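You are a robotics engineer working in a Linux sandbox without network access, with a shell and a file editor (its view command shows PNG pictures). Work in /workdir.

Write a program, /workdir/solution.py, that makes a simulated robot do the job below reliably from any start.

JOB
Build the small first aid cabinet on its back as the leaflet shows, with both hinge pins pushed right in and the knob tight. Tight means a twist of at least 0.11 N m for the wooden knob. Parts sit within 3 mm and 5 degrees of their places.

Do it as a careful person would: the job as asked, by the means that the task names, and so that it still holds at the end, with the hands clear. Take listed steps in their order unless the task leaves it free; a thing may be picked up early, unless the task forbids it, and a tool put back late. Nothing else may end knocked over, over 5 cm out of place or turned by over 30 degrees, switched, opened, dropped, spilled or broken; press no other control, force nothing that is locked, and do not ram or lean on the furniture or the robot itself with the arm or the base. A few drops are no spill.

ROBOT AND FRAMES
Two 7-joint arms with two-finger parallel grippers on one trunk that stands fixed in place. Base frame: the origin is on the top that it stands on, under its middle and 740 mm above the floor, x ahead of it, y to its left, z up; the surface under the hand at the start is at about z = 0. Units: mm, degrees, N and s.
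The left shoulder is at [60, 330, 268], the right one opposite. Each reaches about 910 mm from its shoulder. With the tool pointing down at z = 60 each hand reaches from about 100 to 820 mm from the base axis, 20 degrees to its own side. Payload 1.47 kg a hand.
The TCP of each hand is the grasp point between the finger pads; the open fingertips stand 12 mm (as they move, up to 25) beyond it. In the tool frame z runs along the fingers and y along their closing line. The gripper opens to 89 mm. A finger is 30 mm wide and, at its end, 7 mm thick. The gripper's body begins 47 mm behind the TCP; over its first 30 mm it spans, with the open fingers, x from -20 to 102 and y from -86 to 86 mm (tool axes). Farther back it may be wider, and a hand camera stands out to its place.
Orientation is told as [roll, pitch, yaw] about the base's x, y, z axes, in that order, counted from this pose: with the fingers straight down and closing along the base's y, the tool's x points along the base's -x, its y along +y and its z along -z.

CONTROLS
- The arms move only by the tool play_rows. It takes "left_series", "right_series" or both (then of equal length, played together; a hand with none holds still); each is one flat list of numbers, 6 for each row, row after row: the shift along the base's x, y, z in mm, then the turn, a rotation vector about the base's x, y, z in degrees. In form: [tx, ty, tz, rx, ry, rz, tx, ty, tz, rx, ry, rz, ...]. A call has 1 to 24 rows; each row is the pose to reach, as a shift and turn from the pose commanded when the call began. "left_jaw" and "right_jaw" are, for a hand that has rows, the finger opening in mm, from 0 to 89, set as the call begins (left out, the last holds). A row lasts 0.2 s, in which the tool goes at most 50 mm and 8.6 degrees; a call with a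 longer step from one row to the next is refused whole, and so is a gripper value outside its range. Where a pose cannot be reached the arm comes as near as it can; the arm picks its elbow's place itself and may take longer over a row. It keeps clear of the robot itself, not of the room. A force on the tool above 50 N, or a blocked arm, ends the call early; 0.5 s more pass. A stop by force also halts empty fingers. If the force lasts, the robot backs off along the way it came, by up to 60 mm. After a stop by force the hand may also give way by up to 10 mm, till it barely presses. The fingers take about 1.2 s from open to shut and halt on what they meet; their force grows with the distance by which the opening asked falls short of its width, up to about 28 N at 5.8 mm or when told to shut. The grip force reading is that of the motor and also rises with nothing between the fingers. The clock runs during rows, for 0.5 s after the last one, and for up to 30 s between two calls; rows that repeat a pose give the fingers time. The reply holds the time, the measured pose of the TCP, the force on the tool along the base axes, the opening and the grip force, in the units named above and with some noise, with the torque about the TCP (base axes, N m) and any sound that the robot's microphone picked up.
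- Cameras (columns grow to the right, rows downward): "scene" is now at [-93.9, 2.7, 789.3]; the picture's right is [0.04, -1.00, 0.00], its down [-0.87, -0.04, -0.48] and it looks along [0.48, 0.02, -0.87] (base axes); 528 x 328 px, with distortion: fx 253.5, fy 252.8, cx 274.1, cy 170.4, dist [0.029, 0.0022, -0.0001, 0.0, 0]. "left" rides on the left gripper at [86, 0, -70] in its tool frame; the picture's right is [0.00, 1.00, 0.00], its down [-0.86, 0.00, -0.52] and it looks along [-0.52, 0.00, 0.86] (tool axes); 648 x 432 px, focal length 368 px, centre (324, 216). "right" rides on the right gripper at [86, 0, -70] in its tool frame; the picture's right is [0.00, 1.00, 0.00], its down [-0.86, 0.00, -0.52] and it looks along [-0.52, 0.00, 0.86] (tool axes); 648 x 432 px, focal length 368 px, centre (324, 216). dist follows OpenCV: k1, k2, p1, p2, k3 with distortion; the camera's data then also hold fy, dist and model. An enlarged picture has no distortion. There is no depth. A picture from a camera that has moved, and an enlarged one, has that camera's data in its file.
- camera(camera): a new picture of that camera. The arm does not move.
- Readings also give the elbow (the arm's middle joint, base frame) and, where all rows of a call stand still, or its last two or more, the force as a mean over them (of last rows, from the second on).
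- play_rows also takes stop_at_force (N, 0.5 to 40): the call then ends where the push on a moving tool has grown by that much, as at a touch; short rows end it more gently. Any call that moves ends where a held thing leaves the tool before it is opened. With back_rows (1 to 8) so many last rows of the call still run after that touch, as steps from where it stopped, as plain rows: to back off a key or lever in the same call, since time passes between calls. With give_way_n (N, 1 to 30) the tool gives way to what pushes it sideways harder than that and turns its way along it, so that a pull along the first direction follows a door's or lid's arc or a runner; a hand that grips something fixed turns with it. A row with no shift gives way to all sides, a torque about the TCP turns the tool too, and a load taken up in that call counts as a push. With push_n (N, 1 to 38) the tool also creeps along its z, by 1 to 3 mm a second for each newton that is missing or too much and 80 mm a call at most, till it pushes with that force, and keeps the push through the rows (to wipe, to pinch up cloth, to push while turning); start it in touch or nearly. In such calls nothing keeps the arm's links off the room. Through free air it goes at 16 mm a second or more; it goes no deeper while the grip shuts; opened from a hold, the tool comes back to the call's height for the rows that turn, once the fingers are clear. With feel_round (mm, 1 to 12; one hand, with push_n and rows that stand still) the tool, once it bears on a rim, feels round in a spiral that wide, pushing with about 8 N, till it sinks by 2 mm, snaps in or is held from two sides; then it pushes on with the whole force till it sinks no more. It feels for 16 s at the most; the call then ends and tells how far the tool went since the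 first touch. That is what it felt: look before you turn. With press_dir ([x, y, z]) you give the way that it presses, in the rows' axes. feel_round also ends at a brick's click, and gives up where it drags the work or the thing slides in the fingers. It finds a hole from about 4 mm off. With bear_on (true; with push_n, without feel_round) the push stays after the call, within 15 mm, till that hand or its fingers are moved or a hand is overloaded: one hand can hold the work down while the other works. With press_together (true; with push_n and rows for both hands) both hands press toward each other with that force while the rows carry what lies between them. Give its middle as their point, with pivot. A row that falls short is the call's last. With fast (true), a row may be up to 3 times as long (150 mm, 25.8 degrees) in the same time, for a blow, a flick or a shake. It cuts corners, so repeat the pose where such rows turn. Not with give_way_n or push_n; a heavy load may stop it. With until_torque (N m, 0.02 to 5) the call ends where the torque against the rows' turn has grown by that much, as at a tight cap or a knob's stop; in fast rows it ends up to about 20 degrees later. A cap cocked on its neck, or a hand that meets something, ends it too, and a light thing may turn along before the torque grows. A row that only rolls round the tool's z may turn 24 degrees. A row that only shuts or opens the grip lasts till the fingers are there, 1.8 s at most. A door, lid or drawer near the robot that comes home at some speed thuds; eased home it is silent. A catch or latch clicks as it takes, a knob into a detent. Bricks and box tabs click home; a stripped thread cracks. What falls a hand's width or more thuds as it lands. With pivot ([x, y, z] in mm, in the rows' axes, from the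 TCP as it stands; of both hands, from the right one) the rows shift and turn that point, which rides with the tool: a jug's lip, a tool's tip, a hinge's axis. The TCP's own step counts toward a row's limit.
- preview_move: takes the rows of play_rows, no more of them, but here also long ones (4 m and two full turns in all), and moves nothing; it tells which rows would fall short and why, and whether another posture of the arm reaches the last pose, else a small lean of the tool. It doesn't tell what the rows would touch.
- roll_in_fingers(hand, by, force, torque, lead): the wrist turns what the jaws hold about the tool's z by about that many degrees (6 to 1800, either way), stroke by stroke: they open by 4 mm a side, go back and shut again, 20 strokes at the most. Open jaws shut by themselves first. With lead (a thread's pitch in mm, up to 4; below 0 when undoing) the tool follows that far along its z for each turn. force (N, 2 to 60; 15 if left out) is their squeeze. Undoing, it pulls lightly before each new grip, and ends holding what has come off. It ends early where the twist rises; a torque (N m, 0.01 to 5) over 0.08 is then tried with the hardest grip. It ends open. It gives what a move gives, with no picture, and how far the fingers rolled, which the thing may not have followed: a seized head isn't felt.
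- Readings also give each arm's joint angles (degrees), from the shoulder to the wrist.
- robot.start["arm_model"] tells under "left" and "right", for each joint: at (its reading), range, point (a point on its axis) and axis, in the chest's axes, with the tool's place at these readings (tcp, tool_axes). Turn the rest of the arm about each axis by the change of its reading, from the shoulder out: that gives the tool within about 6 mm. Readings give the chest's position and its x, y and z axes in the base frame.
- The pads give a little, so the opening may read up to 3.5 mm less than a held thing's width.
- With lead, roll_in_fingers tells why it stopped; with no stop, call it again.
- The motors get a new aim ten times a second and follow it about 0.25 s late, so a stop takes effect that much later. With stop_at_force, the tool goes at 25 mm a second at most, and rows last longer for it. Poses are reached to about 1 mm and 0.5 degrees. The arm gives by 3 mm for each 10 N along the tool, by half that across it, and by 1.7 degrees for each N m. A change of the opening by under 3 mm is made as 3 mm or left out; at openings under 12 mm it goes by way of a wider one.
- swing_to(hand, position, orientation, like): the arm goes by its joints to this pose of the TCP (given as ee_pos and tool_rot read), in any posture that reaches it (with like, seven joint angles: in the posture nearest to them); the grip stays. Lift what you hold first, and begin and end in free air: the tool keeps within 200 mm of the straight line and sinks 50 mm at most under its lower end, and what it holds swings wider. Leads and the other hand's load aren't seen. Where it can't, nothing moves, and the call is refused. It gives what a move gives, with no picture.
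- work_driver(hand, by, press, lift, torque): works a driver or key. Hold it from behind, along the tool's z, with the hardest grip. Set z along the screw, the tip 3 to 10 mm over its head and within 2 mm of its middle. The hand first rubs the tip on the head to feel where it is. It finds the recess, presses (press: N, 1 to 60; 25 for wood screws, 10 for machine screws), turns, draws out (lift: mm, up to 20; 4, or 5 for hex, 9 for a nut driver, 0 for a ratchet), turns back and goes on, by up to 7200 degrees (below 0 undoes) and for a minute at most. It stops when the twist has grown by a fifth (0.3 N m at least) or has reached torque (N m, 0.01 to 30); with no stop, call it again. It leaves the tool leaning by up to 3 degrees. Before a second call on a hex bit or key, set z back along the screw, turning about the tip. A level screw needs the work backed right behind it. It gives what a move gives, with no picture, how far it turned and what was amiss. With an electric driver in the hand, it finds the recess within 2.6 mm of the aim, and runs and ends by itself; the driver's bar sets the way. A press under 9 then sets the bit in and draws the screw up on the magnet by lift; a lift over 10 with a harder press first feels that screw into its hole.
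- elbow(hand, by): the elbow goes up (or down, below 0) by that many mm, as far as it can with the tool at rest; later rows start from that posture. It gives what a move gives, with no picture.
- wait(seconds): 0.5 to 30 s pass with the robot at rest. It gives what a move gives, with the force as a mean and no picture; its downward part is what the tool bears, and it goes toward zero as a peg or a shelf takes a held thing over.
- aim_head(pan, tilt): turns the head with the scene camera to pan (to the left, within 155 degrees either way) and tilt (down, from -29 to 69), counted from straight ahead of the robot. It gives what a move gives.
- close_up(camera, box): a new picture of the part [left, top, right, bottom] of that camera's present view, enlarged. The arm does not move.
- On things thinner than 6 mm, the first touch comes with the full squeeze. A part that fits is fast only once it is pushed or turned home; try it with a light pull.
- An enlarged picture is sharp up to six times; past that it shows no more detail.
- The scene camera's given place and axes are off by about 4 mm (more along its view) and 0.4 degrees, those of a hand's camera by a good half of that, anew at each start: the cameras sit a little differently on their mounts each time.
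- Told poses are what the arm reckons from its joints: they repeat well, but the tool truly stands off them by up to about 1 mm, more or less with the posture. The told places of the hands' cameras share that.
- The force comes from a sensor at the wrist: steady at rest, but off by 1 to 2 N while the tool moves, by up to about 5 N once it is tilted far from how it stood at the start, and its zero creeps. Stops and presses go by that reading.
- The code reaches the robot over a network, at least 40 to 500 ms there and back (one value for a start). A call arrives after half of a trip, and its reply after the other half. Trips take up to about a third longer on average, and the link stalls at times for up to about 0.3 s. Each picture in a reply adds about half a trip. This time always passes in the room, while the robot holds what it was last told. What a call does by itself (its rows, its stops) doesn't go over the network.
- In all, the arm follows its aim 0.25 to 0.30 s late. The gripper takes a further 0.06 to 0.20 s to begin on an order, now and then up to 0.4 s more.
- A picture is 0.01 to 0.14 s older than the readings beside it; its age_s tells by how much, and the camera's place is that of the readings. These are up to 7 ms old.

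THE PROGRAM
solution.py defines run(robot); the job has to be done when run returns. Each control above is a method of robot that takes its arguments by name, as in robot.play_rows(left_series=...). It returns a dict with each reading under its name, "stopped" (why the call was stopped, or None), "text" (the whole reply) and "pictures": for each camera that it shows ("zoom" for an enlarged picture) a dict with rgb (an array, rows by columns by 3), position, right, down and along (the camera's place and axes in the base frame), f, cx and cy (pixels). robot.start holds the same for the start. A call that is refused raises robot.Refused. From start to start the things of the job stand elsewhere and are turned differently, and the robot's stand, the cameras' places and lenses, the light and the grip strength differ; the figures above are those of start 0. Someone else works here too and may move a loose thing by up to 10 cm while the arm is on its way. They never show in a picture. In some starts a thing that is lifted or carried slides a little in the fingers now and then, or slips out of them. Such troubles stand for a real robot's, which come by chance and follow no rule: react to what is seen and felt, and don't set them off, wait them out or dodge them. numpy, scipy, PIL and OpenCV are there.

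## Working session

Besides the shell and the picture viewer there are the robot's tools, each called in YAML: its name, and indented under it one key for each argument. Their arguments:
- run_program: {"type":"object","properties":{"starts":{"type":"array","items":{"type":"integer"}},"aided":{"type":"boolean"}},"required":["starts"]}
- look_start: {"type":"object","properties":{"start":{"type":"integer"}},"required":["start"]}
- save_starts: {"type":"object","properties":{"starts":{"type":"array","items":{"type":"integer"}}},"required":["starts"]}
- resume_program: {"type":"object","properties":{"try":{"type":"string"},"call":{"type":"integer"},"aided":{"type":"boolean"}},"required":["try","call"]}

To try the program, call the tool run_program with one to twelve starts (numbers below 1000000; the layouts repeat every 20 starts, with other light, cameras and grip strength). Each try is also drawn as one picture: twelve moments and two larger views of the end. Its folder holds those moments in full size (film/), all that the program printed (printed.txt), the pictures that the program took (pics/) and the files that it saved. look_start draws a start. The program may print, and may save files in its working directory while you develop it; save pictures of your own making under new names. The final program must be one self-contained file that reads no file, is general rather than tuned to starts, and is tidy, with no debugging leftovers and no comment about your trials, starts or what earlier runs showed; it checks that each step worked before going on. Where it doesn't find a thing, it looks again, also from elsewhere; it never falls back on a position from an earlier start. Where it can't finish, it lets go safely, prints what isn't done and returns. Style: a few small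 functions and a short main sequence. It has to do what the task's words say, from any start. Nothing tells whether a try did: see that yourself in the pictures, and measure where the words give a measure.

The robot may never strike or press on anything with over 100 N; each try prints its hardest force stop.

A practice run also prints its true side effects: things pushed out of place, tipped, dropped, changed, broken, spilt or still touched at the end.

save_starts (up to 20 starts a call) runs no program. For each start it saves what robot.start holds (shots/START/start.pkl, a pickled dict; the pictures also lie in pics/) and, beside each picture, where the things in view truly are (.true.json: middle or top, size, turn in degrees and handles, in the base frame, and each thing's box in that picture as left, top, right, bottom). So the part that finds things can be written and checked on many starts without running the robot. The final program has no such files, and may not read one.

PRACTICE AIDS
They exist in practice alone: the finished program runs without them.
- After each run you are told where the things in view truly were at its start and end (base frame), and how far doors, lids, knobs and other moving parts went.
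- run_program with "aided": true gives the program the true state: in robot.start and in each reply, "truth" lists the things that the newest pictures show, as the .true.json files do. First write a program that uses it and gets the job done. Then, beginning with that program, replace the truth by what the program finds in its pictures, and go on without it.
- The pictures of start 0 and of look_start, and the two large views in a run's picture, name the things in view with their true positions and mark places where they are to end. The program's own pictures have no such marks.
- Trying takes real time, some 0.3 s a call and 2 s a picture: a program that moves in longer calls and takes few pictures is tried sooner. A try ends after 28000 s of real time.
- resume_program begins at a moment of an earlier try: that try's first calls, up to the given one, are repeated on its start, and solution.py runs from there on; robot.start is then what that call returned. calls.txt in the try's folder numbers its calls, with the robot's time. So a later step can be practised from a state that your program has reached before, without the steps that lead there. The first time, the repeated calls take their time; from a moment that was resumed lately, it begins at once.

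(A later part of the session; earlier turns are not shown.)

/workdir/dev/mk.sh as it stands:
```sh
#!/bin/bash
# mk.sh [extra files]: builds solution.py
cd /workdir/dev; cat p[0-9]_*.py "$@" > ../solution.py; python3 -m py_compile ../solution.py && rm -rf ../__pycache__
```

```bash
cd /workdir/dev; cat p4_job.py
```

```text
# ---------------------------------------------------------------- finding things

@dataclass
class Part:
    name: str
    shape: Shape
    area: tuple            # where the search begins, at the height of the waiting part's origin
    sure: float            # the likeness that counts as found
    width: float           # between the fingers
    grasp: tuple           # the grasp point's x and z from the origin, along the hand's axes
    depth: float           # how far it goes into its place
    gates: list            # the (x, y, z, yaw) from the back panel that its way leads through; it turns at the last
    alike: tuple = (0,)    # turns that leave it the same
    last: object = None    # where it was last held, as long as it is not built in


LOOSE, TOPPLED, ANYHOW = (4, 4, 0.3, 0.1, 0.05, 2), (1, 4, 4, 8, 1, 0.1), (8, 8, 15, 3, 10, 5)
FLOORS = 0, 12, 18, 78, 90
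LOOKOUTS = [(0, 0, 90), (0, 0, 180), (0, -110, 90), (0, 110, 90), (0, 0, 260), (110, 0, 180), (-80, 0, 135),
            (80, -160, 135), (80, 160, 135), (0, -220, 180), (0, 220, 180)]


def lookouts(hand, point, away, skip=0, tilt=10):
    """Yields pictures of the surroundings of a point, from one side after the other."""
    hand.grip(89)
    for x, y, yaw in np.roll(LOOKOUTS, -skip, axis=0):
        view = hand.viewpoint(np.add(point, (x, y, 0)), away, yaw, tilt)
        with suppress(Blocked):
            if hand.reaches(view):
                hand.travel(view)
                yield hand.look()


def in_view(shape, T, pic):
    return pic.shows(apply(T, shape.seen_from(np.array([0, 0, 400.0]))[:, :3])).mean() > 0.8


def sightings(shape, height, pic, sure):
    """The level poses at a given height at which a picture shows the whole shape, the surest first."""
    fits = sorted((max((fit(shape, guess @ pose(yaw=turn), [pic], LOOSE) for turn in (0, 180)), key=lambda f: f[1])
                   for guess in search(shape, height, pic)), key=lambda f: -f[1])
    return [level(T) for T, like in fits if like > max(sure, 0.8 * fits[0][1]) and in_view(shape, T, pic)]


def mistaken(part, T, pics):
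    """Whether what passes for an end board is as low as a shelf in the stand."""
    return part.shape is END_BOARD and abs(fit(END_BOARD, T, pics, (4, 4, 10, 0.1, 0.05, 2))[0][2, 3] - 71) < 3.5


def find(hand, cabinet, part, count, skip):
    """The pose of a waiting part, if one is seen; of several the outermost, but of shelves the foremost."""
    found = []
    for pic in lookouts(hand, part.area, min(280 + np.ptp(part.shape.blocks[..., 0]), 420), skip):
        found += [T for T in sightings(part.shape, part.area[2], pic, part.sure)
                  if not cabinet.covers(T[:3, 3] * (1, 1, 0)) and not mistaken(part, T, [pic])
                  and all(distance(T, other[:3, 3]) > 10 for other in found)]
        if len(found) >= count:
            break
    return (min if part.shape is SHELF else max)(found[:count], key=cabinet.clearance, default=None)


def glimpses(part, pic, screens):
    """The likeliest poses, aslant or not and at any height, at which one picture shows a part."""
    lies = [np.eye(4), pose(yaw=180)]
    if part.shape is KNOB:
        lies[1:] = [pose(z=-14, yaw=yaw, pitch=80) @ pose(z=10) for yaw in range(0, 360, 30)]
    fits = [fit(part.shape, guess @ lie, [pic], ANYHOW, screens, 6) for floor in (0, 20, 45, 70, 90)
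            for guess in search(part.shape, floor - part.shape.blocks[:, 0, 2].min(), pic, count=4) for lie in lies]
    return [T for T, like in sorted(fits, key=lambda f: -f[1])[:20] if like > 0.7 * part.sure and in_view(part.shape, T, pic)]


def settled(T):
    """The nearest pose in which a part can rest: level, or like a toppled knob."""
    heading, tilt = np.degrees([np.arctan2(T[1, 2], T[0, 2]), np.arccos(min(T[2, 2], 1))])
    return level(T) if tilt < 35 else pose(*T[:3, 3], heading, 69 if tilt < 80 else 90)


def toppled(T):
    return T[2, 2] < 0.7


def pinpoint(shape, T, pics, screens):
    """The pose near T that suits several pictures, a settled one if that does nearly as well, and its second best likeness."""
    def second(U):
        return sorted(likeness(shape, U, pic, screens) for pic in pics)[-2]

    T, _ = fit(shape, T, pics, ANYHOW, screens, 10)
    rest = settled(T)
    rest = settled(fit(shape, rest, pics, (4, 4, 4, 8, 0.05, 0.05) if toppled(rest) else (4, 4, 4, 0.05, 0.05, 2), screens)[0])
    for height in np.subtract(FLOORS, shape.blocks[:, 0, 2].min()):
        if abs(rest[2, 3] - height) < 2.5 and not toppled(rest):
            rest[2, 3] = height
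    return max((T, second(T) * (shape is not KNOB)), (rest, second(rest) + 0.08), key=lambda f: f[1])


def hunt(hand, cabinet, part, spot, skip):
    """The pose of a part that has strayed and may lie anyhow on anything near a spot, if two pictures agree on one."""
    screens, pics = cabinet.screens(), []
    for pic in lookouts(hand, (*spot[:2], 60), min(260 + np.ptp(part.shape.blocks[..., 0]), 420), skip, tilt=25):
        pics.append(pic)
        fits = [pinpoint(part.shape, T, pics, screens) for T in (glimpses(part, pic, screens) if pics[1:] else ())]
        fits = [(T, like) for T, like in fits if like > 0.85 * part.sure and distance(T, spot) < 300
                and not cabinet.includes(part.shape, T) and not mistaken(part, T, pics)]
        if fits:
            return max(fits, key=lambda f: f[1] - distance(f[0], spot) / 1000)[0]
    return None


class Cabinet:
    """What is built so far, and the pose of its back panel."""

    def __init__(self):
        self.parts, self.pose = [(PANEL, np.eye(4))], pose(350, 0, 12, -90)

    def covers(self, points, margin=4):
        """Whether any of the points is in or under something that is built."""
        low, high = joined(self.parts).blocks.swapaxes(0, 1)
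        p = apply(inv(self.pose), points).reshape(-1, 1, 3)
        return np.any(np.all(p < high + margin, -1) & np.all((p > low - margin)[..., :2], -1))

    def clearance(self, T):
        """How far a pose is from the back panel, seen from above."""
        return np.linalg.norm(np.maximum(abs(inv(self.pose) @ T)[:2, 3] - PANEL.blocks[0, 1, :2], 0))

    def screens(self):
        return [(self.pose, joined(self.parts).blocks)]

    def includes(self, shape, T):
        """Whether what passes for a shape at a pose is a piece of the cabinet."""
        low, high = joined(self.parts).blocks.swapaxes(0, 1)
        p = apply(inv(self.pose) @ T, shape.blocks[0].mean(0))
        return np.any(np.all((low - 2 < p) & (p < high + 2), -1))

    def locate(self, hand):
        top = max(place[2, 3] for _, place in self.parts)
        shape = joined([(shape, pose(z=-top) @ place) for shape, place in self.parts])
        for pic in lookouts(hand, self.pose[:3, 3] + (0, 0, top), 420):
            poses = sightings(shape, self.pose[2, 3] + top, pic, 0.5)
            if poses:
                turn = 180 * (abs(wrap(yaw_of(poses[0]) - yaw_of(self.pose))) > 90)
                self.pose = poses[0] @ pose(z=-top, yaw=turn)
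                return
        raise Trouble("the cabinet is not to be seen")

    def refit(self, hand, pic, spread=(3, 3, 0.2, 0.05, 0.05, 1)):
        """Brings the pose up to date from a close picture; tells whether that shows the cabinet."""
        load = [(hand.now() @ hand.held, hand.part.shape.blocks)] if hand.part else []
        T, _ = fit(joined(self.parts), self.pose, [pic], spread, load)
        shows = likeness(joined(self.parts), T, pic, load, np.max) > 0.25
        if shows:
            self.pose = pose(*T[:2, 3], self.pose[2, 3], yaw_of(T))
        return shows


def calibrate(hand, cabinet):
    """Learns how the camera sits on the hand from pictures of the bare back panel."""
    cabinet.locate(hand)
    pics = []
    for x, y, away, yaw, tilt in [(-60, 0, 340, 45, 5), (70, 30, 300, 45, 25), (0, 60, 280, 130, 15),
                                  (-70, 0, 300, 180, 25), (70, -20, 330, 180, 10), (0, -50, 300, 240, 20)]:
        hand.move(hand.viewpoint(apply(cabinet.pose, (x * hand.side, y, 0)), away, yaw, tilt))
        pics.append(hand.look())
    error, T = fit_mount(PANEL, cabinet.pose, pics)
    if min(likeness(PANEL, T, pic) for pic in pics) < 0.6:
        raise Trouble("the pictures of the back panel disagree")
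    hand.mount, cabinet.pose = hand.mount @ error, level(T)
    hand.grip(0)
    hand.move(hand.viewpoint(cabinet.pose[:3, 3], 200, 180))
    across, light = hand.light_across_fingers([-18])
    hand.mount = pose(y=-np.clip(across[~light[0]][[0, -1]].mean(), -3, 3)) @ hand.mount


# ---------------------------------------------------------------- taking and carrying things

def hand_points():
    """Points on the outside of a hand that is ready to grip a rail."""
    heights = np.r_[-25:35:4, 35:43, 60]
    widths = np.interp(heights, [-25, -18, 12, 16, 35, 42, 60], [18, 25, 25, 30, 46, 63, 56])
    flanks = [(x, s * y, z) for x in (-18, 0, 18) for s in (-1, 1) for y, z in zip(widths, heights)]
    return flanks + list(itertools.product(range(-102, 0, 10), range(-40, 41, 10), [45]))


def grasp_at(part, turn, pitch=0, roll=0):
    """The hand's pose from the part's. It leans about the fingertips, which on a rail must keep off the table."""
    rise = np.sin(np.radians(np.abs([pitch, roll]))) @ (15, 11) * (part.shape is RAIL)
    return pose(part.grasp[0], 0, part.grasp[1] - 25 + rise, 0, pitch, roll) @ pose(z=25, yaw=turn)


def way(cabinet, part, T, goal):
    """The corners of a low way: up from T, through the part's gates, round, and on to above the goal."""
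    gates, corners = [cabinet.pose @ pose(*gate) for gate in part.gates], [T]
    if cabinet.covers(np.linspace(T[:3, 3], gates[0][:3, 3]) * (1, 1, 0)):
        del gates[:-1]
    for gate in gates:
        corners.append(gate @ pose(yaw=180 * (abs(wrap(yaw_of(gate) - yaw_of(corners[-1]))) > 90)))
    corners[0] = pose(*T[:2, 3], max(gates[0][2, 3], T[2, 3] + 10), yaw_of(T))
    goal = cabinet.pose @ goal
    return corners + [pose(*spot[:2, 3], gates[-1][2, 3], yaw_of(goal)) for spot in (gates[-1], goal)]


def straddle(hand, cabinet, part, T, grasp):
    """Lowers the open fingers round a part after a last look; gives the pose at which that showed it."""
    hand.travel(T @ grasp @ pose(-20, 0, 65))
    hand.grip(part.width + 10)
    T, like = fit(part.shape, T, [hand.look()], TOPPLED if toppled(T) else LOOSE, cabinet.screens())
    if like < 0.35:
        raise Trouble(f"the {part.name} is not where it was seen")
    hand.move(T @ grasp @ pose(z=55))
    hand.push(-55 * (T @ grasp)[:3, 2], 6)
    if hand.gap(T @ grasp) > 2.5:
        raise Blocked(f"the fingers met something beside the {part.name}")
    return T


def take(hand, cabinet, part, T, grasp):
    T = straddle(hand, cabinet, part, T, grasp)
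    if abs(hand.grip(0, T @ grasp) - part.width) > 2:
        hand.grip(part.width + 10)
        raise Trouble(f"the fingers missed the {part.name}")
    held = inv(hand.now()) @ T
    hand.held = pose(held[0, 3], 0, held[2, 3], 180 * round(yaw_of(held) / 180), -np.degrees(np.arcsin(held[2, 0])))
    hand.part = part


def slide_of_board(hand):
    """How far a board has slid down in the fingers: the lower it hangs, the narrower it looks between them."""
    heights = np.arange(-14, 12, 2)
    across, light = hand.light_across_fingers(heights)
    between = np.maximum.accumulate(~light, 1) & np.maximum.accumulate(~light[:, ::-1], 1)[:, ::-1]
    spans = np.ptp(across) * np.mean(light & between, 1) / (70 - heights)
    return min(hand.part.width / max(np.percentile(spans, 75), 0.01) - 70 + hand.held[2, 3], 40)


def carry(hand, corners):
    """Takes the load slowly through the corners, and higher if it is seen to have slid or meets something."""
    lift = 0
    for corner in corners:
        hand.raise_elbow()
        for _ in range(14):
            goal = pose(z=lift) @ corner @ inv(hand.held)
            if hand.gap(goal) < 2:
                break
            path = hand.line(hand.now(), goal, 6, 6)[:22]
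            met = hand.play(path + path[-1:], stop_at_force=15 if corner is corners[0] else 4)
            slid = slide_of_board(hand) - lift if hand.held[2, 3] > 5 else 0
            if met or slid > 5:
                hand.push((0, 0, max(slid, 4)), 15)
                lift += max(slid, 4)
        else:
            raise Trouble(f"the {hand.part.name} does not get through")


def manners(hands, cabinet, part, T, place, aside):
    """Yields the (hand, grasp, turned place) by which a part can be brought: the nearer hand, upright and with the least twist first."""
    hands = sorted(hands, key=lambda hand: distance(T, hand.shoulder))
    rolls = (0, 8, -8) if part.shape is RAIL else (0,)
    for roll, (hand, other), pitch in itertools.product(rolls, (hands, hands[::-1]), (0, 10, -10, 16, -16)):
        other.park()
        ways = [(grasp_at(part, turn, pitch, roll), P, way(cabinet, part, T, P @ aside))
                for turn in (0, 180) for P in (place @ pose(yaw=same) for same in part.alike)]
        for grasp, P, corners in sorted(ways, key=lambda w: max(abs(hand.twist(U @ w[0])) for U in w[2])):
            if not cabinet.covers(apply(T @ grasp, hand_points())) and hand.reaches(*(U @ grasp for U in [T, *corners])):
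                yield hand, grasp, P


def fetch(hands, cabinet, part, T, place, aside=np.eye(4)):
    """Brings a part to above and aside of its place. Gives the hand, and the place with the part turned as it is held."""
    for hand, grasp, P in itertools.islice(manners(hands, cabinet, part, T, place, aside), 8):
        with suppress(Blocked):
            take(hand, cabinet, part, T, grasp)
        if hand.part:
            hand.way = way(cabinet, part, hand.now() @ hand.held, P @ aside)
            carry(hand, hand.way)
            return hand, P
    if part.shape is RAIL:
        rake(hands, cabinet, part, T)
    raise Trouble(f"no hand can bring the {part.name} from where it lies")


def rake(hands, cabinet, part, T):
    """Slides a rail away from the cabinet or the robot, with a hand that leans too far sideways to carry it."""
    for angle, stroke, (hand, other) in itertools.product((13, 17, 21, 25, 28), (35, 15), (hands, hands[::-1])):
        other.park()
        for side, turn in itertools.product((1, -1), (0, 180)):
            grasp, shift = grasp_at(part, turn, roll=side * angle), -side * stroke * level(T)[:3, 1]
            end = pose(*shift) @ T @ grasp
            if not cabinet.covers(apply(T @ grasp, hand_points())) and hand.reaches(T @ grasp, end, pose(z=160) @ end):
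                with suppress(Blocked):
                    take(hand, cabinet, part, T, grasp)
                    hand.push(shift, 8)
                    return hand.let_go()


def put_back(hand):
    """Sets what the hand holds down, if it can where it came from."""
    with suppress(Trouble):
        if hand.part:
            load, back = hand.now() @ hand.held, hand.way[::-1]
            back = back[np.argmin([distance(load, U[:3, 3]) for U in back]):]
            carry(hand, [pose(z=max((back[0] - load)[2, 3], 0)) @ load, *back])
    if hand.part:
        hand.push((0, 0, 20 - hand.now()[2, 3]), 5)
        hand.let_go()


# ---------------------------------------------------------------- putting things in

def line_up(hand, cabinet):
    """Brings the cabinet's pose up to date with a look past the load, from a little behind."""
    hand.grip(0)
    hand.move(hand.now() @ pose(-22, 0, 8), stride=8)
    if not cabinet.refit(hand, hand.look()):
        raise Trouble("the cabinet is not where it was seen")


def touch_down(hand, rest, force=2):
    """Lowers the load till it rests at a pose; that tells how low it hangs, even if it has slid in the fingers."""
    hand.shift_load(pose(z=max(hand.offset(rest)[2], 12)) @ rest, stride=8)
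    if not hand.push((0, 0, -hand.offset(rest)[2] - 6), force, stride=1.8):
        raise Trouble(f"the {hand.part.name} meets nothing")
    hand.held = pose(z=-hand.offset(rest)[2]) @ hand.held


def probe(hand, mouth, tries=35):
    """Pecks at the likeliest spots round a pose till the load sinks; each miss makes its surroundings less likely."""
    spots = np.mgrid[-3.4:3.5:0.2, -2:2.1:0.2, -0.8:0.81:0.2].reshape(3, -1).T
    odds = np.exp(-0.5 * np.sum((spots / (1.0, 0.6, 0.25)) ** 2, axis=1))
    for _ in range(tries):
        x, y, yaw = spots[odds.argmax()]
        hand.peck(mouth @ pose(x, y, 2.5, yaw) @ inv(hand.held), (0, 0, -7.5), 2)
        now = hand.offset(mouth)
        if now[2] < -3.5:
            return True
        odds *= 1 - 0.85 * np.exp(-0.5 * np.sum(((spots - now[[0, 1, 5]]) / (0.5, 0.4, 0.3)) ** 2, axis=1))
    return False


def insert(hand, cabinet, place):
    """Lets the load straight down into its place, and presses it home."""
    part = hand.part
    for _ in range(2):
        view = inv(cabinet.pose) @ hand.now()
        line_up(hand, cabinet)
        target = cabinet.pose @ place
        touch_down(hand, target @ pose(0, 4, part.depth))
        if probe(hand, target @ pose(z=part.depth)):
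            hand.push((0, 0, -hand.offset(target)[2] - 4), 8)
            if -1.7 < hand.offset(target)[2] < 2:
                return
        hand.push((0, 0, part.depth + 10 - hand.offset(target)[2]), 15)
        hand.move(cabinet.pose @ view, stride=8)
    raise Trouble(f"the {part.name} does not go in")


def check(hand, cabinet, part, place):
    """Looks from one side, if need be also from the other, whether the part sits in its place."""
    hand.grip(60)
    over, screens = pose(z=20) @ hand.now(), cabinet.screens()
    for side in np.array([60, -60]) * np.sign(apply(inv(over), cabinet.pose[:3, 3])[1]):
        hand.move(over @ pose(y=side))
        pic = hand.look()
        cabinet.parts.append((part.shape, place))
        cabinet.refit(hand, pic)
        T, _ = fit(part.shape, cabinet.pose @ place, [pic], (1.5, 1.5, 1, 0.05, 0.3, 0.5), screens, reach=2)
        if likeness(part.shape, T, pic, screens, np.max) > 0.5:
            return
        cabinet.parts.pop()
    raise Trouble(f"the {part.name} is not in its place")


def fit_board(hands, cabinet, part, place, T):
    beside = pose(y=30 * (len(cabinet.parts) < 3))  # a side would hide its own mortises
    hand, place = fetch(hands, cabinet, part, T, place, beside)
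    insert(hand, cabinet, place)
    hand.let_go()
    return hand, place


def fit_door(hands, cabinet, part, place, T):
    """With the door ajar and aslant, one knuckle feels for the side's; then the other comes down and the door is laid flat."""
    def hinged(x, lift, ajar=14, slant=0):
        knuckle = pose(121.5, -97, 72)
        return cabinet.pose @ knuckle @ pose(x, roll=ajar) @ pose(z=lift, pitch=slant) @ inv(knuckle) @ place

    hand, _ = fetch(hands, cabinet, part, T, place, pose(y=18))
    cabinet.refit(hand, hand.look())
    touch_down(hand, cabinet.pose @ place @ pose(y=18), force=5)
    hand.push((0, 0, 15), 15)
    hand.shift_load(hinged(-3.5, 20, slant=3), stride=8)
    if hand.push(-15 * hinged(0, 0)[:3, 2], 3, stride=2.2) or not hand.push(9 * cabinet.pose[:3, 0], 2, stride=1.2):
        raise Trouble("the door's knuckle does not find the side's")
    x = apply(inv(cabinet.pose) @ hand.now() @ hand.held, (121.5, -97, -6))[0] - 121.5
    rows = [*(hinged(x + 0.4, 5, slant=slant) for slant in (2.5, 2, 1.5, 1, 0.5, 0, 0)),
            *(hinged(x - 0.5, lift) for lift in (4, 3, 2, 1)), *(hinged(x - 0.5, 1, ajar) for ajar in range(12, -1, -2))]
    hand.play([U @ inv(hand.held) for U in rows], stop_at_force=8)
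    hand.push((0, 0, -4), 4, stride=1.2)
    if hand.offset(cabinet.pose @ place)[2] > 2:
        raise Trouble("the door does not lie flat")
    hand.let_go()
    return hand, place


def feed(hand, cabinet, place, until):
    """Pushes a pin in short strokes as long as it gets on, watching the cabinet; gives how far it still stands out."""
    before, out = np.inf, hand.offset(cabinet.pose @ place)[0]
    while until < out < before - 1.5:
        hand.push(-5 * (cabinet.pose @ place)[:3, 0], 3.5, stride=1.8)
        cabinet.refit(hand, hand.look(), (5, 0.02, 0.2, 0.02, 0.02, 0.01))
        before, out = out, hand.offset(cabinet.pose @ place)[0]
    return out


def start_pin(hand, cabinet, place):
    """Feeds the held pin into both knuckles; gives how far it then stands out."""
    view = inv(cabinet.pose) @ hand.now() @ hand.held
    for y, z in (0, 0.5), (0, 2.5), (0, -1.5), (1.5, 0.5), (-1.5, 0.5), (0, 4.5):
        line_up(hand, cabinet)
        axis = (cabinet.pose @ place)[:3, 0]
        hand.shift_load(pose(*58 * axis) @ cabinet.pose @ view, stride=8)
        hand.peck(cabinet.pose @ place @ pose(45, y, z) @ inv(hand.held), -2 * axis, 5)
        out = feed(hand, cabinet, place, 5)
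        if out < 16:
            hand.let_go()
            return out
        hand.push(axis * (48 - out), 15)
        hand.push((0, 0, view[2, 3] - place[2, 3]), 15)
        hand.shift_load(cabinet.pose @ view, stride=8)
    raise Trouble("the pin does not go in")


def fit_pin(hands, cabinet, part, place, T):
    """Starts a pin, unless it is in the knuckles already, and pushes it home with the shut fingertips."""
    hand, (out, *off_axis) = hands[0], apply(inv(cabinet.pose @ place), T[:3, 3])
    if np.hypot(*off_axis) > 5:
        hand, _ = fetch(hands, cabinet, part, T, place, pose(-10))
        out = start_pin(hand, cabinet, place)
    touch = min((pose(30, 0, 20, turn) for turn in (0, 180)), key=lambda U: abs(hand.twist(cabinet.pose @ place @ U)))
    hand.held = inv(touch)
    hand.shift_load(cabinet.pose @ place @ pose(out + 5, 0, 50))
    hand.grip(0)
    if hand.push((0, 0, -50), 5) or feed(hand, cabinet, place, -2) > 3.5:
        raise Trouble("the pin does not go right in")
    hand.push(5 * (cabinet.pose @ place)[:3, 0], 15)
    hand.let_go()
    return hand, place


def stand_up(hand, cabinet, part, T):
    """Takes a toppled knob by its cap and sets it on its foot, with the hand leaning far over."""
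    take(hand, cabinet, part, T, pose(z=-9, pitch=-62) @ pose(z=19, yaw=180))
    upright = pose(*apply(T, (0, 0, -9)) + (0, 0, 14.5), hand.outward(T))
    hand.way = [pose(z=40) @ T, pose(z=25) @ upright]
    carry(hand, hand.way)
    touch_down(hand, upright)
    hand.let_go()


def fit_knob(hands, cabinet, part, place, T):
    """Sets the knob on the door's stud, unless it is there already, and turns it till it is tight."""
    if toppled(T):
        stand_up(hands[0], cabinet, part, T)
        raise Trouble("the knob lay on its side")
    hand, T = hands[0], pose(*T[:3, 3], 90)
    if distance(T, (cabinet.pose @ place)[:3, 3]) > 5:
        hand, _ = fetch(hands, cabinet, part, T, place)
        insert(hand, cabinet, pose(z=6) @ place)
    else:
        take(hand, cabinet, part, T, grasp_at(part, 90))
    hand.part, start = None, hand.now()
    for _ in range(5):
        hand.reading = hand.robot.roll_in_fingers(hand=hand.name, by=1800, force=15, torque=0.16, lead=1.0)
        if hand.reading["stopped"]:
            break
        hand.move(pose(z=(hand.now() - start)[2, 3]) @ start)
    if "twist" not in str(hand.reading["stopped"]) or hand.offset(cabinet.pose @ place)[2] > 4:
        raise Trouble("the knob does not come tight")
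    hand.let_go()
    return hand, place


# ---------------------------------------------------------------- the job

STAND = 330, 290
PLAIN_PART = Part("plain side", PLAIN_SIDE, (*STAND, 79), 0.88, 12, (0, -20), 11, [(0, -83, 104, 90)])
HINGE_PART = Part("hinge side", HINGE_SIDE, (*STAND, 79), 0.88, 12, (0, -20), 11, [(-190, -83, 104, 90), (0, -83, 104, 90)])
END_PART = Part("end board", END_BOARD, (*STAND, 79), 0.8, 12, (0, -18), 66, [(-165, 0, 144, 90)], (0, 180))
SHELF_PART = Part("shelf", SHELF, (*STAND, 71), 0.8, 12, (0, -16), 66,
                  [(-175, 0, 86, 90), (-175, 0, 136, 90), (-126, 0, 136, 90)])
DIVIDER_PART = Part("divider", DIVIDER, (320, -470, 55), 0.68, 9, (0, -10), 58,
                    [(175, 83, 88, 90), (175, 83, 128, 90), (0, 83, 128, 90)], (0, 180))
RAIL_PART = Part("rail", RAIL, (190, -20, 12), 0.8, 12, (0, 14.5), 12, [(0, -125, 92, 0), (0, 0, 92, 0)], (0, 180))
DOOR_PART = Part("door", DOOR, (360, -280, 30), 0.75, 66, (0, 19), 12, [(0, 18, 104, 90)])
PIN_PART = Part("hinge pin", PIN, (240, -450, 13), 0.68, 12, (18, 20), 39,
                [(240, 0, 30, 0), (240, 0, 106, 0), (110, -70, 106, 0)])
KNOB_PART = Part("knob", KNOB, (480, -420, 30), 0.78, 30, (0, 9), 6, [(215, 70, 42, 0), (215, 70, 136, 0)])

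# In the leaflet's order: the hand that looks for the part, how it goes in, the part, and its place.
STEPS = [("left", fit_board, PLAIN_PART, pose(0, SIDE_Y, 66, 180)),
         ("left", fit_board, HINGE_PART, pose(0, -SIDE_Y, 66)),
         *(("left", fit_board, END_PART, pose(x, 0, 66, 90)) for x in END_X[::-1]),
         *(("left", fit_board, SHELF_PART, pose(x, 0, 58, 90 * np.sign(x))) for x in SHELF_X),
         ("right", fit_board, DIVIDER_PART, pose(0, 0, 50)),
         *(("right", fit_board, RAIL_PART, pose(x, 0, 66, 90)) for x in RAIL_X),
         ("right", fit_door, DOOR_PART, pose(0, 0, 78)),
         ("right", fit_pin, PIN_PART, pose(140, -97, 72)),
         ("right", fit_pin, PIN_PART, pose(-140, -97, 72, 180)),
         ("right", fit_knob, KNOB_PART, pose(0, 70.5, 108, 90))]


def persist(hands, action, attempts=10):
    """Tries an action again, with empty hands, as long as it meets trouble."""
    for attempt in range(attempts):
        try:
            for hand in hands:
                put_back(hand)
                hand.park()
            return action(attempt)
        except (Trouble, hands[0].robot.Refused) as trouble:
            last = trouble
    raise Trouble(last)


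def look_for(hands, cabinet, part, count, attempt):
    """Looks for a part where it was last held, where it waits, and round the cabinet."""
    T = None if part.last is None else hunt(hands[0], cabinet, part, part.last[:3, 3], attempt - 1)
    T = find(hands[0], cabinet, part, count, attempt) if T is None else T
    for spot in part.area, cabinet.pose[:3, 3]:
        T = hunt(hands[0], cabinet, part, spot, attempt) if T is None else T
    if T is None:
        raise Trouble(f"no {part.name} is to be seen")
    return T


def add(hands, cabinet, step, count, attempt):
    _, put_in, part, place = step
    if attempt:
        cabinet.locate(hands[0])
    hand, place = put_in(hands, cabinet, part, place, look_for(hands, cabinet, part, count, attempt))
    check(hand, cabinet, part, place)
    part.last = None


def run(robot):
    left, right = Hand(robot, "left"), Hand(robot, "right")
    pairs = {"left": (left, right), "right": (right, left)}
    cabinet, to_do = Cabinet(), list(STEPS)
    try:
        for hands in ((right, left), (left, right)):
            persist(hands, lambda attempt: calibrate(hands[0], cabinet))
        while to_do:
            hands, count = pairs[to_do[0][0]], sum(step[2] is to_do[0][2] for step in to_do)
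            persist(hands, lambda attempt: add(hands, cabinet, to_do[0], count, attempt))
            del to_do[0]
    except Trouble as trouble:
        print(f"Stopped: {trouble}. Not done: {', '.join(step[2].name for step in to_do)}.")
    try:
        persist((right, left), lambda attempt: right.park())
    except Trouble as trouble:
        print(f"The hands are not put aside: {trouble}.")
```

```bash
cd /workdir/dev; cat ok.py; cat devtools.py; cat lg; ls /workdir; ls /workdir/*/ | head -50; cat x7.py; cat drop.py
```

```text
import pickle,glob,sys,numpy as np
want={'hinge side':[(0,-90,40)],'plain side':[(0,83,34)],'end board':[(-126,0,39),(126,0,39)],'grooved shelf':[(-42,0,35),(42,0,35)],'divider':[(0,0,31)],
 'guard rail':[(-100,0,66),(-16,0,66),(68,0,66)],'glazed cabinet door':[(0,-7,84)],'hinge pin':[(128,-97,78),(-128,-97,78)],'wooden knob':[(0,70.5,99)]}
for d in sorted(glob.glob(f'/workdir/runs/{int(sys.argv[1]):03d}_start*')):
    D=pickle.load(open(d+'/dump.pkl','rb')); seen={}
    F=[f for f in D['fits'] if f['who']=='refit']
    for p in D['pics']:
        t=p['truth'] or []; pan=[x for x in t if x['name']=='cabinet back panel']; f=[f for f in F if f['n']<=p_n] if (p_n:=next(i for i,q in enumerate(D['pics']) if q is p)) else []
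        if not pan or not f: continue
        R=f[-1]['T'][:3,:3]; c=np.array(pan[0]['centre'])
        for x in t:
            if x['name'] in want:
                r=(x['centre']-c)@R; k=int(np.argmin([np.linalg.norm(r-w) for w in want[x['name']]])); e=r-want[x['name']][k]
                if np.linalg.norm(e)<30: seen[x['name'],k]=(e,x['tilt'])
    miss=[(n,k) for n in want for k in range(len(want[n])) if (n,k) not in seen]
    worst=sorted(seen.items(),key=lambda kv:-np.linalg.norm(kv[1][0]))[:2]
    print(d.split('/')[-1],'missing',miss,'worst',[(k[0],e.round(1).tolist()) for k,(e,_) in worst],'pins',[seen.get(('hinge pin',k),([9]*3,))[0][0].round(1).item() for k in (0,1) if ('hinge pin',k) in seen],'tilt',max(t for k,(_,t) in seen.items() if 'pin' not in k[0]))

# ---- dev only
import pickle as _pk, functools as _ft, time as _time
np.set_printoptions(precision=2,suppress=True,linewidth=200)
PICS=[]; FITS=[]; _LOG=open('log.txt','w'); _T=[0]
def log(*a): print(f'{_T[0]:7.1f}',*a,file=_LOG); _LOG.flush()
def say(*a): log(*a); print(f'{_T[0]:.0f}',*a)
def xyy(T): return np.r_[T[:3,3],Rotation.from_matrix(T[:3,:3]).as_euler('xyz',degrees=True)]
def from_xyy(v): return pose(*v[:3],v[5],v[4],v[3])
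def _name(shape): return next((k for k,v in globals().items() if v is shape),'joined')
_look=Hand.look
def _lk(self,*a,**k):
    rb=self.robot; got={}
    class R:
        def camera(s,**k): got.update(rb.camera(**k)); return got
    self.robot=R()
    try: p=_look(self,*a,**k)
    finally: self.robot=rb
    t=got.get('truth'); t=t['things'] if isinstance(t,dict) else t
    PICS.append(dict(jpg=cv2.imencode('.png',p.rgb.astype(np.uint8))[1] if 0 else None,f=p.f,cx=p.centre[0]+.5,cy=p.centre[1]+.5,camera=p.camera.copy(),screens=p.screens,hand=self.name,tool=self.now(),t=self.reading['t'],truth=t,
        held=self.held if self.part else None,part=self.part and self.part.name))
    p.n=len(PICS)-1; log('PIC',p.n,self.name,xyy(self.now()))
    if self.part and t:
        H=self.now()@self.held; b=self.part.shape.blocks; lo,hi=b[:,0].min(0),b[:,1].max(0)
        c=[x for x in t if self.part.name.split()[-1] in x['name']]
        if c:
            x=min(c,key=lambda x:np.linalg.norm(x['centre']-H[:3,3]))
            log('  INHAND',self.part.name,p.n,apply(inv(H),x['centre']).round(1),'tilt',x['tilt'])
    return p
Hand.look=_lk
_fit=fit
def fit(shape,guess,pics,spread,screens=(),reach=4.0):
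    T,like=_fit(shape,guess,pics,spread,screens,reach); pic=pics[-1]
    import sys; who=sys._getframe(1).f_code.co_name
    if who[0]!='<' and who!='pinpoint':
        log('  FIT',who,_name(shape),'pic',pic.n,'moved',as_step(inv(guess)@T),f'like {like:.2f}','->',xyy(T))
        FITS.append(dict(who=who,shape=_name(shape),n=pic.n,guess=guess,T=T,like=like,spread=spread,screens=screens,reach=reach,built=len(_CAB[0].parts)))
    elif like>.55 and sys._getframe(2).f_code.co_name!='glimpses' and who!='pinpoint': log('     cand',_name(shape),pic.n,f'{like:.2f}',xyy(T).round(1))
    return T,like
_play=Hand.play
def _pl(self,poses,**o):
    jaw=None
    try: return _play(self,poses,**o)
    finally:
        _T[0]=self.reading['t']; _N[0]+=1
        extra=[l for l in self.reading['text'].split('\n') if l and not l.startswith(('left_','right_','chest','head ','t:','stopped','truth')) and 'joints allow' not in l]
        log(f"{self.name[0]} n={len(poses)}",'' if jaw is None else f'jaw={jaw}',o or '','goal',xyy(poses[-1]),'err',as_step(inv(poses[-1])@self.now()),'F',self.read('contact_force'),'M',self.read('ft_torque'),'w',self.read('grip_width'),'q7',self.read('joint angles')[6],(self.reading['stopped'] or '').replace('approached as far as the arm can','')[:170],*[e[:200] for e in extra])
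Hand.play=_pl; _N=[0]; _CAB=[]
_ci=Cabinet.__init__
def _cin(self): _ci(self); _CAB.append(self)
Cabinet.__init__=_cin
def _tinit(self,*a): Exception.__init__(self,*a); (log if isinstance(self,Blocked) else say)('TROUBLE',*a)
Trouble.__init__=_tinit
_reaches=Hand.reaches
def _rc(self,goal,*f):
    r=_reaches(self,goal,*f)
    if not r: log('  no reach',self.name,xyy(goal))
    return r
Hand.reaches=_rc
def _traced(f):
    @_ft.wraps(f)
    def g(*a,**k):
        log('>>',f.__name__,*[x.name for x in a if isinstance(x,(Part,Hand))]); return f(*a,**k)
    return g
for _n in 'find hunt calibrate take insert check rake stand_up'.split(): globals()[_n]=_traced(globals()[_n])
_pp=pinpoint
def pinpoint(shape,T,pics,screens):
    U,l=_pp(shape,T,pics,screens)
    if l>.5: log('     pinp',_name(shape),pics[-1].n,f'{l:.2f}',xyy(U).round(1))
    return U,l
_hunt=hunt
def hunt(hand,cabinet,part,spot,skip):
    T=_hunt(hand,cabinet,part,spot,skip)
    t=[(x['centre'],x['yaw'],x['tilt']) for x in (PICS[-1]['truth'] or []) if part.name.split()[-1] in x['name'] and T is not None and np.linalg.norm(x['centre']-T[:3,3])<60]
    log('HUNTED',part.name,None if T is None else xyy(T).round(1),'truth',t)
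    return T
_lik=likeness
def likeness(shape,T,pic,screens=(),pick=np.min):
    r=_lik(shape,T,pic,screens,pick)
    if pick is np.max and _name(shape)!='joined': log('  LIKE',_name(shape),pic.n,f'{r:.2f}')
    return r
_fm=fit_mount
def fit_mount(*a):
    e,T=_fm(*a); log('MOUNT',as_step(e),xyy(T)); return e,T
_offset=Hand.offset
def _of(hand,target):
    r=_offset(hand,target); import sys; log('  offset',hand.part and hand.part.name,r,sys._getframe(1).f_code.co_name); return r
Hand.offset=_of
_ds=Hand.light_across_fingers
def _dsp(hand,z):
    a,l=_ds(hand,z)
    if len(z)==1: r=a[~l[0]][[0,-1]]; log('TIPS',hand.name,r,r.mean().round(2))
    return a,l
Hand.light_across_fingers=_dsp
_ns=slide_of_board
def slide_of_board(hand):
    r=_ns(hand); log('SLID' if r>5 else '  slide',hand.part.name,round(r,1)); return r
_pr=probe
def probe(hand,mouth,*a):
    n=_N[0]; r=_pr(hand,mouth,*a); log('PROBE',hand.name,hand.part.name,r,_N[0]-n,_offset(hand,mouth)[[0,1,5]]); return r
_run=run
def run(robot):
    _roll=robot.roll_in_fingers
    class Proxy:
        def __getattr__(s,k): return getattr(robot,k)
        def preview_move(s,**k):
            r=robot.preview_move(**k)
            if 'short' in r['text']: log('  PREVIEW',len(list(k.values())[0])//6,r['text'].replace('\n',' ')[:330])
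            return r
        def roll_in_fingers(s,**k):
            r=_roll(**k); _T[0]=r['t']; log('ROLL',r['stopped'],r['right_ee_pos'],r['right_grip_width'],[l for l in r['text'].split('\n') if 'roll' in l]); return r
    try: _run(Proxy())
    except Exception as e:
        import traceback; log(traceback.format_exc()); print('CRASH',repr(e))
    finally: _pk.dump(dict(pics=PICS,fits=FITS,parts=[(_name(s),p) for s,p in _CAB[0].parts]),open('dump.pkl','wb')); print('end',_T[0],len(PICS),'pics')
#!/bin/bash
# lg run start t0 t1 [pattern]
awk -v a=$3 -v b=$4 '$1>=a && $1<=b' /workdir/runs/$(printf %03d $1)_start$2/log.txt | sed 's/  */ /g; s/\[ /[/g; s/ \]/]/g; s/stopped in row \([0-9]*\) ([a-z]* hand): the force on the tool changed/STOP\1/; s/{.stop_at_force.: \([0-9.]*\)}/touch=\1/' | grep -E "${5:-.}" | cut -c1-${W:-210}
dev
pics
runs
shots
solution.py
start0
tab.py
/workdir/dev/:
bias.py
devtools.py
drop.py
ed.py
fc.py
fz.py
h1.py
ih.py
kin.py
lg
mk.sh
mont.py
off.py
ok.py
old
p0_head.py
p1_shapes.py
p2_vision.py
p3_hands.py
p4_job.py
pk.py
res.py
rv.py
s0.py
s1.py
sg.py
spread.py
state.py
stop_door.py
tilt.py
tr.py
v.py
x1.py
x2.py
x3.py
x4.py
x5.py
x6.py
x7.py
z1.py
z2.py
z3.py
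z4.py
z5.py

/workdir/pics/:
a.png
b.png
b1.png

def _run(robot):
    left,right,cabinet=restored(robot); hands=(right,left)
    persist(hands, lambda attempt: add(hands, cabinet, STEPS[-1], 1, attempt+1), 3)
    right.park()

# ---- dev only: drops
import random as _rnd
_rnd.seed(_time.time()); DROP=globals().get('DROP',{'rail':.7,'door':.8,'hinge pin':.8}); _done=set()
_carry=carry
def carry(hand,corners):
    key=(hand.part.name,len(_CAB[0].parts))
    if key in _done or corners is not hand.way or _rnd.random()>DROP.get(hand.part.name,0):
        _done.add(key); return _carry(hand,corners)
    _done.add(key)
    pts=[hand.now()@hand.held]+list(corners); L=[max(np.linalg.norm((b-a)[:3,3]),abs(wrap(yaw_of(b)-yaw_of(a)))) for a,b in zip(pts,pts[1:])]
    u=_rnd.random()*sum(L); i=int(np.searchsorted(np.cumsum(L),u)); sh=(u-sum(L[:i]))/L[i]
    mid=hand.between(pts[i]@inv(hand.held),pts[i+1]@inv(hand.held),sh)
    _carry(hand,corners[:i]+[mid@hand.held])
    say('DROP',hand.part.name,'leg',i,round(sh,2),xyy(inv(_CAB[0].pose)@mid@hand.held).round())
    on=hand.line(hand.now(),pts[i+1]@inv(hand.held),4,4); on=(on+on[-1:]*3)[:3]
    hand.play(on,**{hand.name+'_jaw':hand.part.width+3.5}); hand.grip(0)
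    say('   still held')
    return _carry(hand,corners[i:])
```

```bash
cd /workdir/dev; mkdir -p old/v43; cp p[0-9]_*.py old/v43/; ./mk.sh; wc ../solution.py
```

```text
 1081  6859 51698 ../solution.py
```

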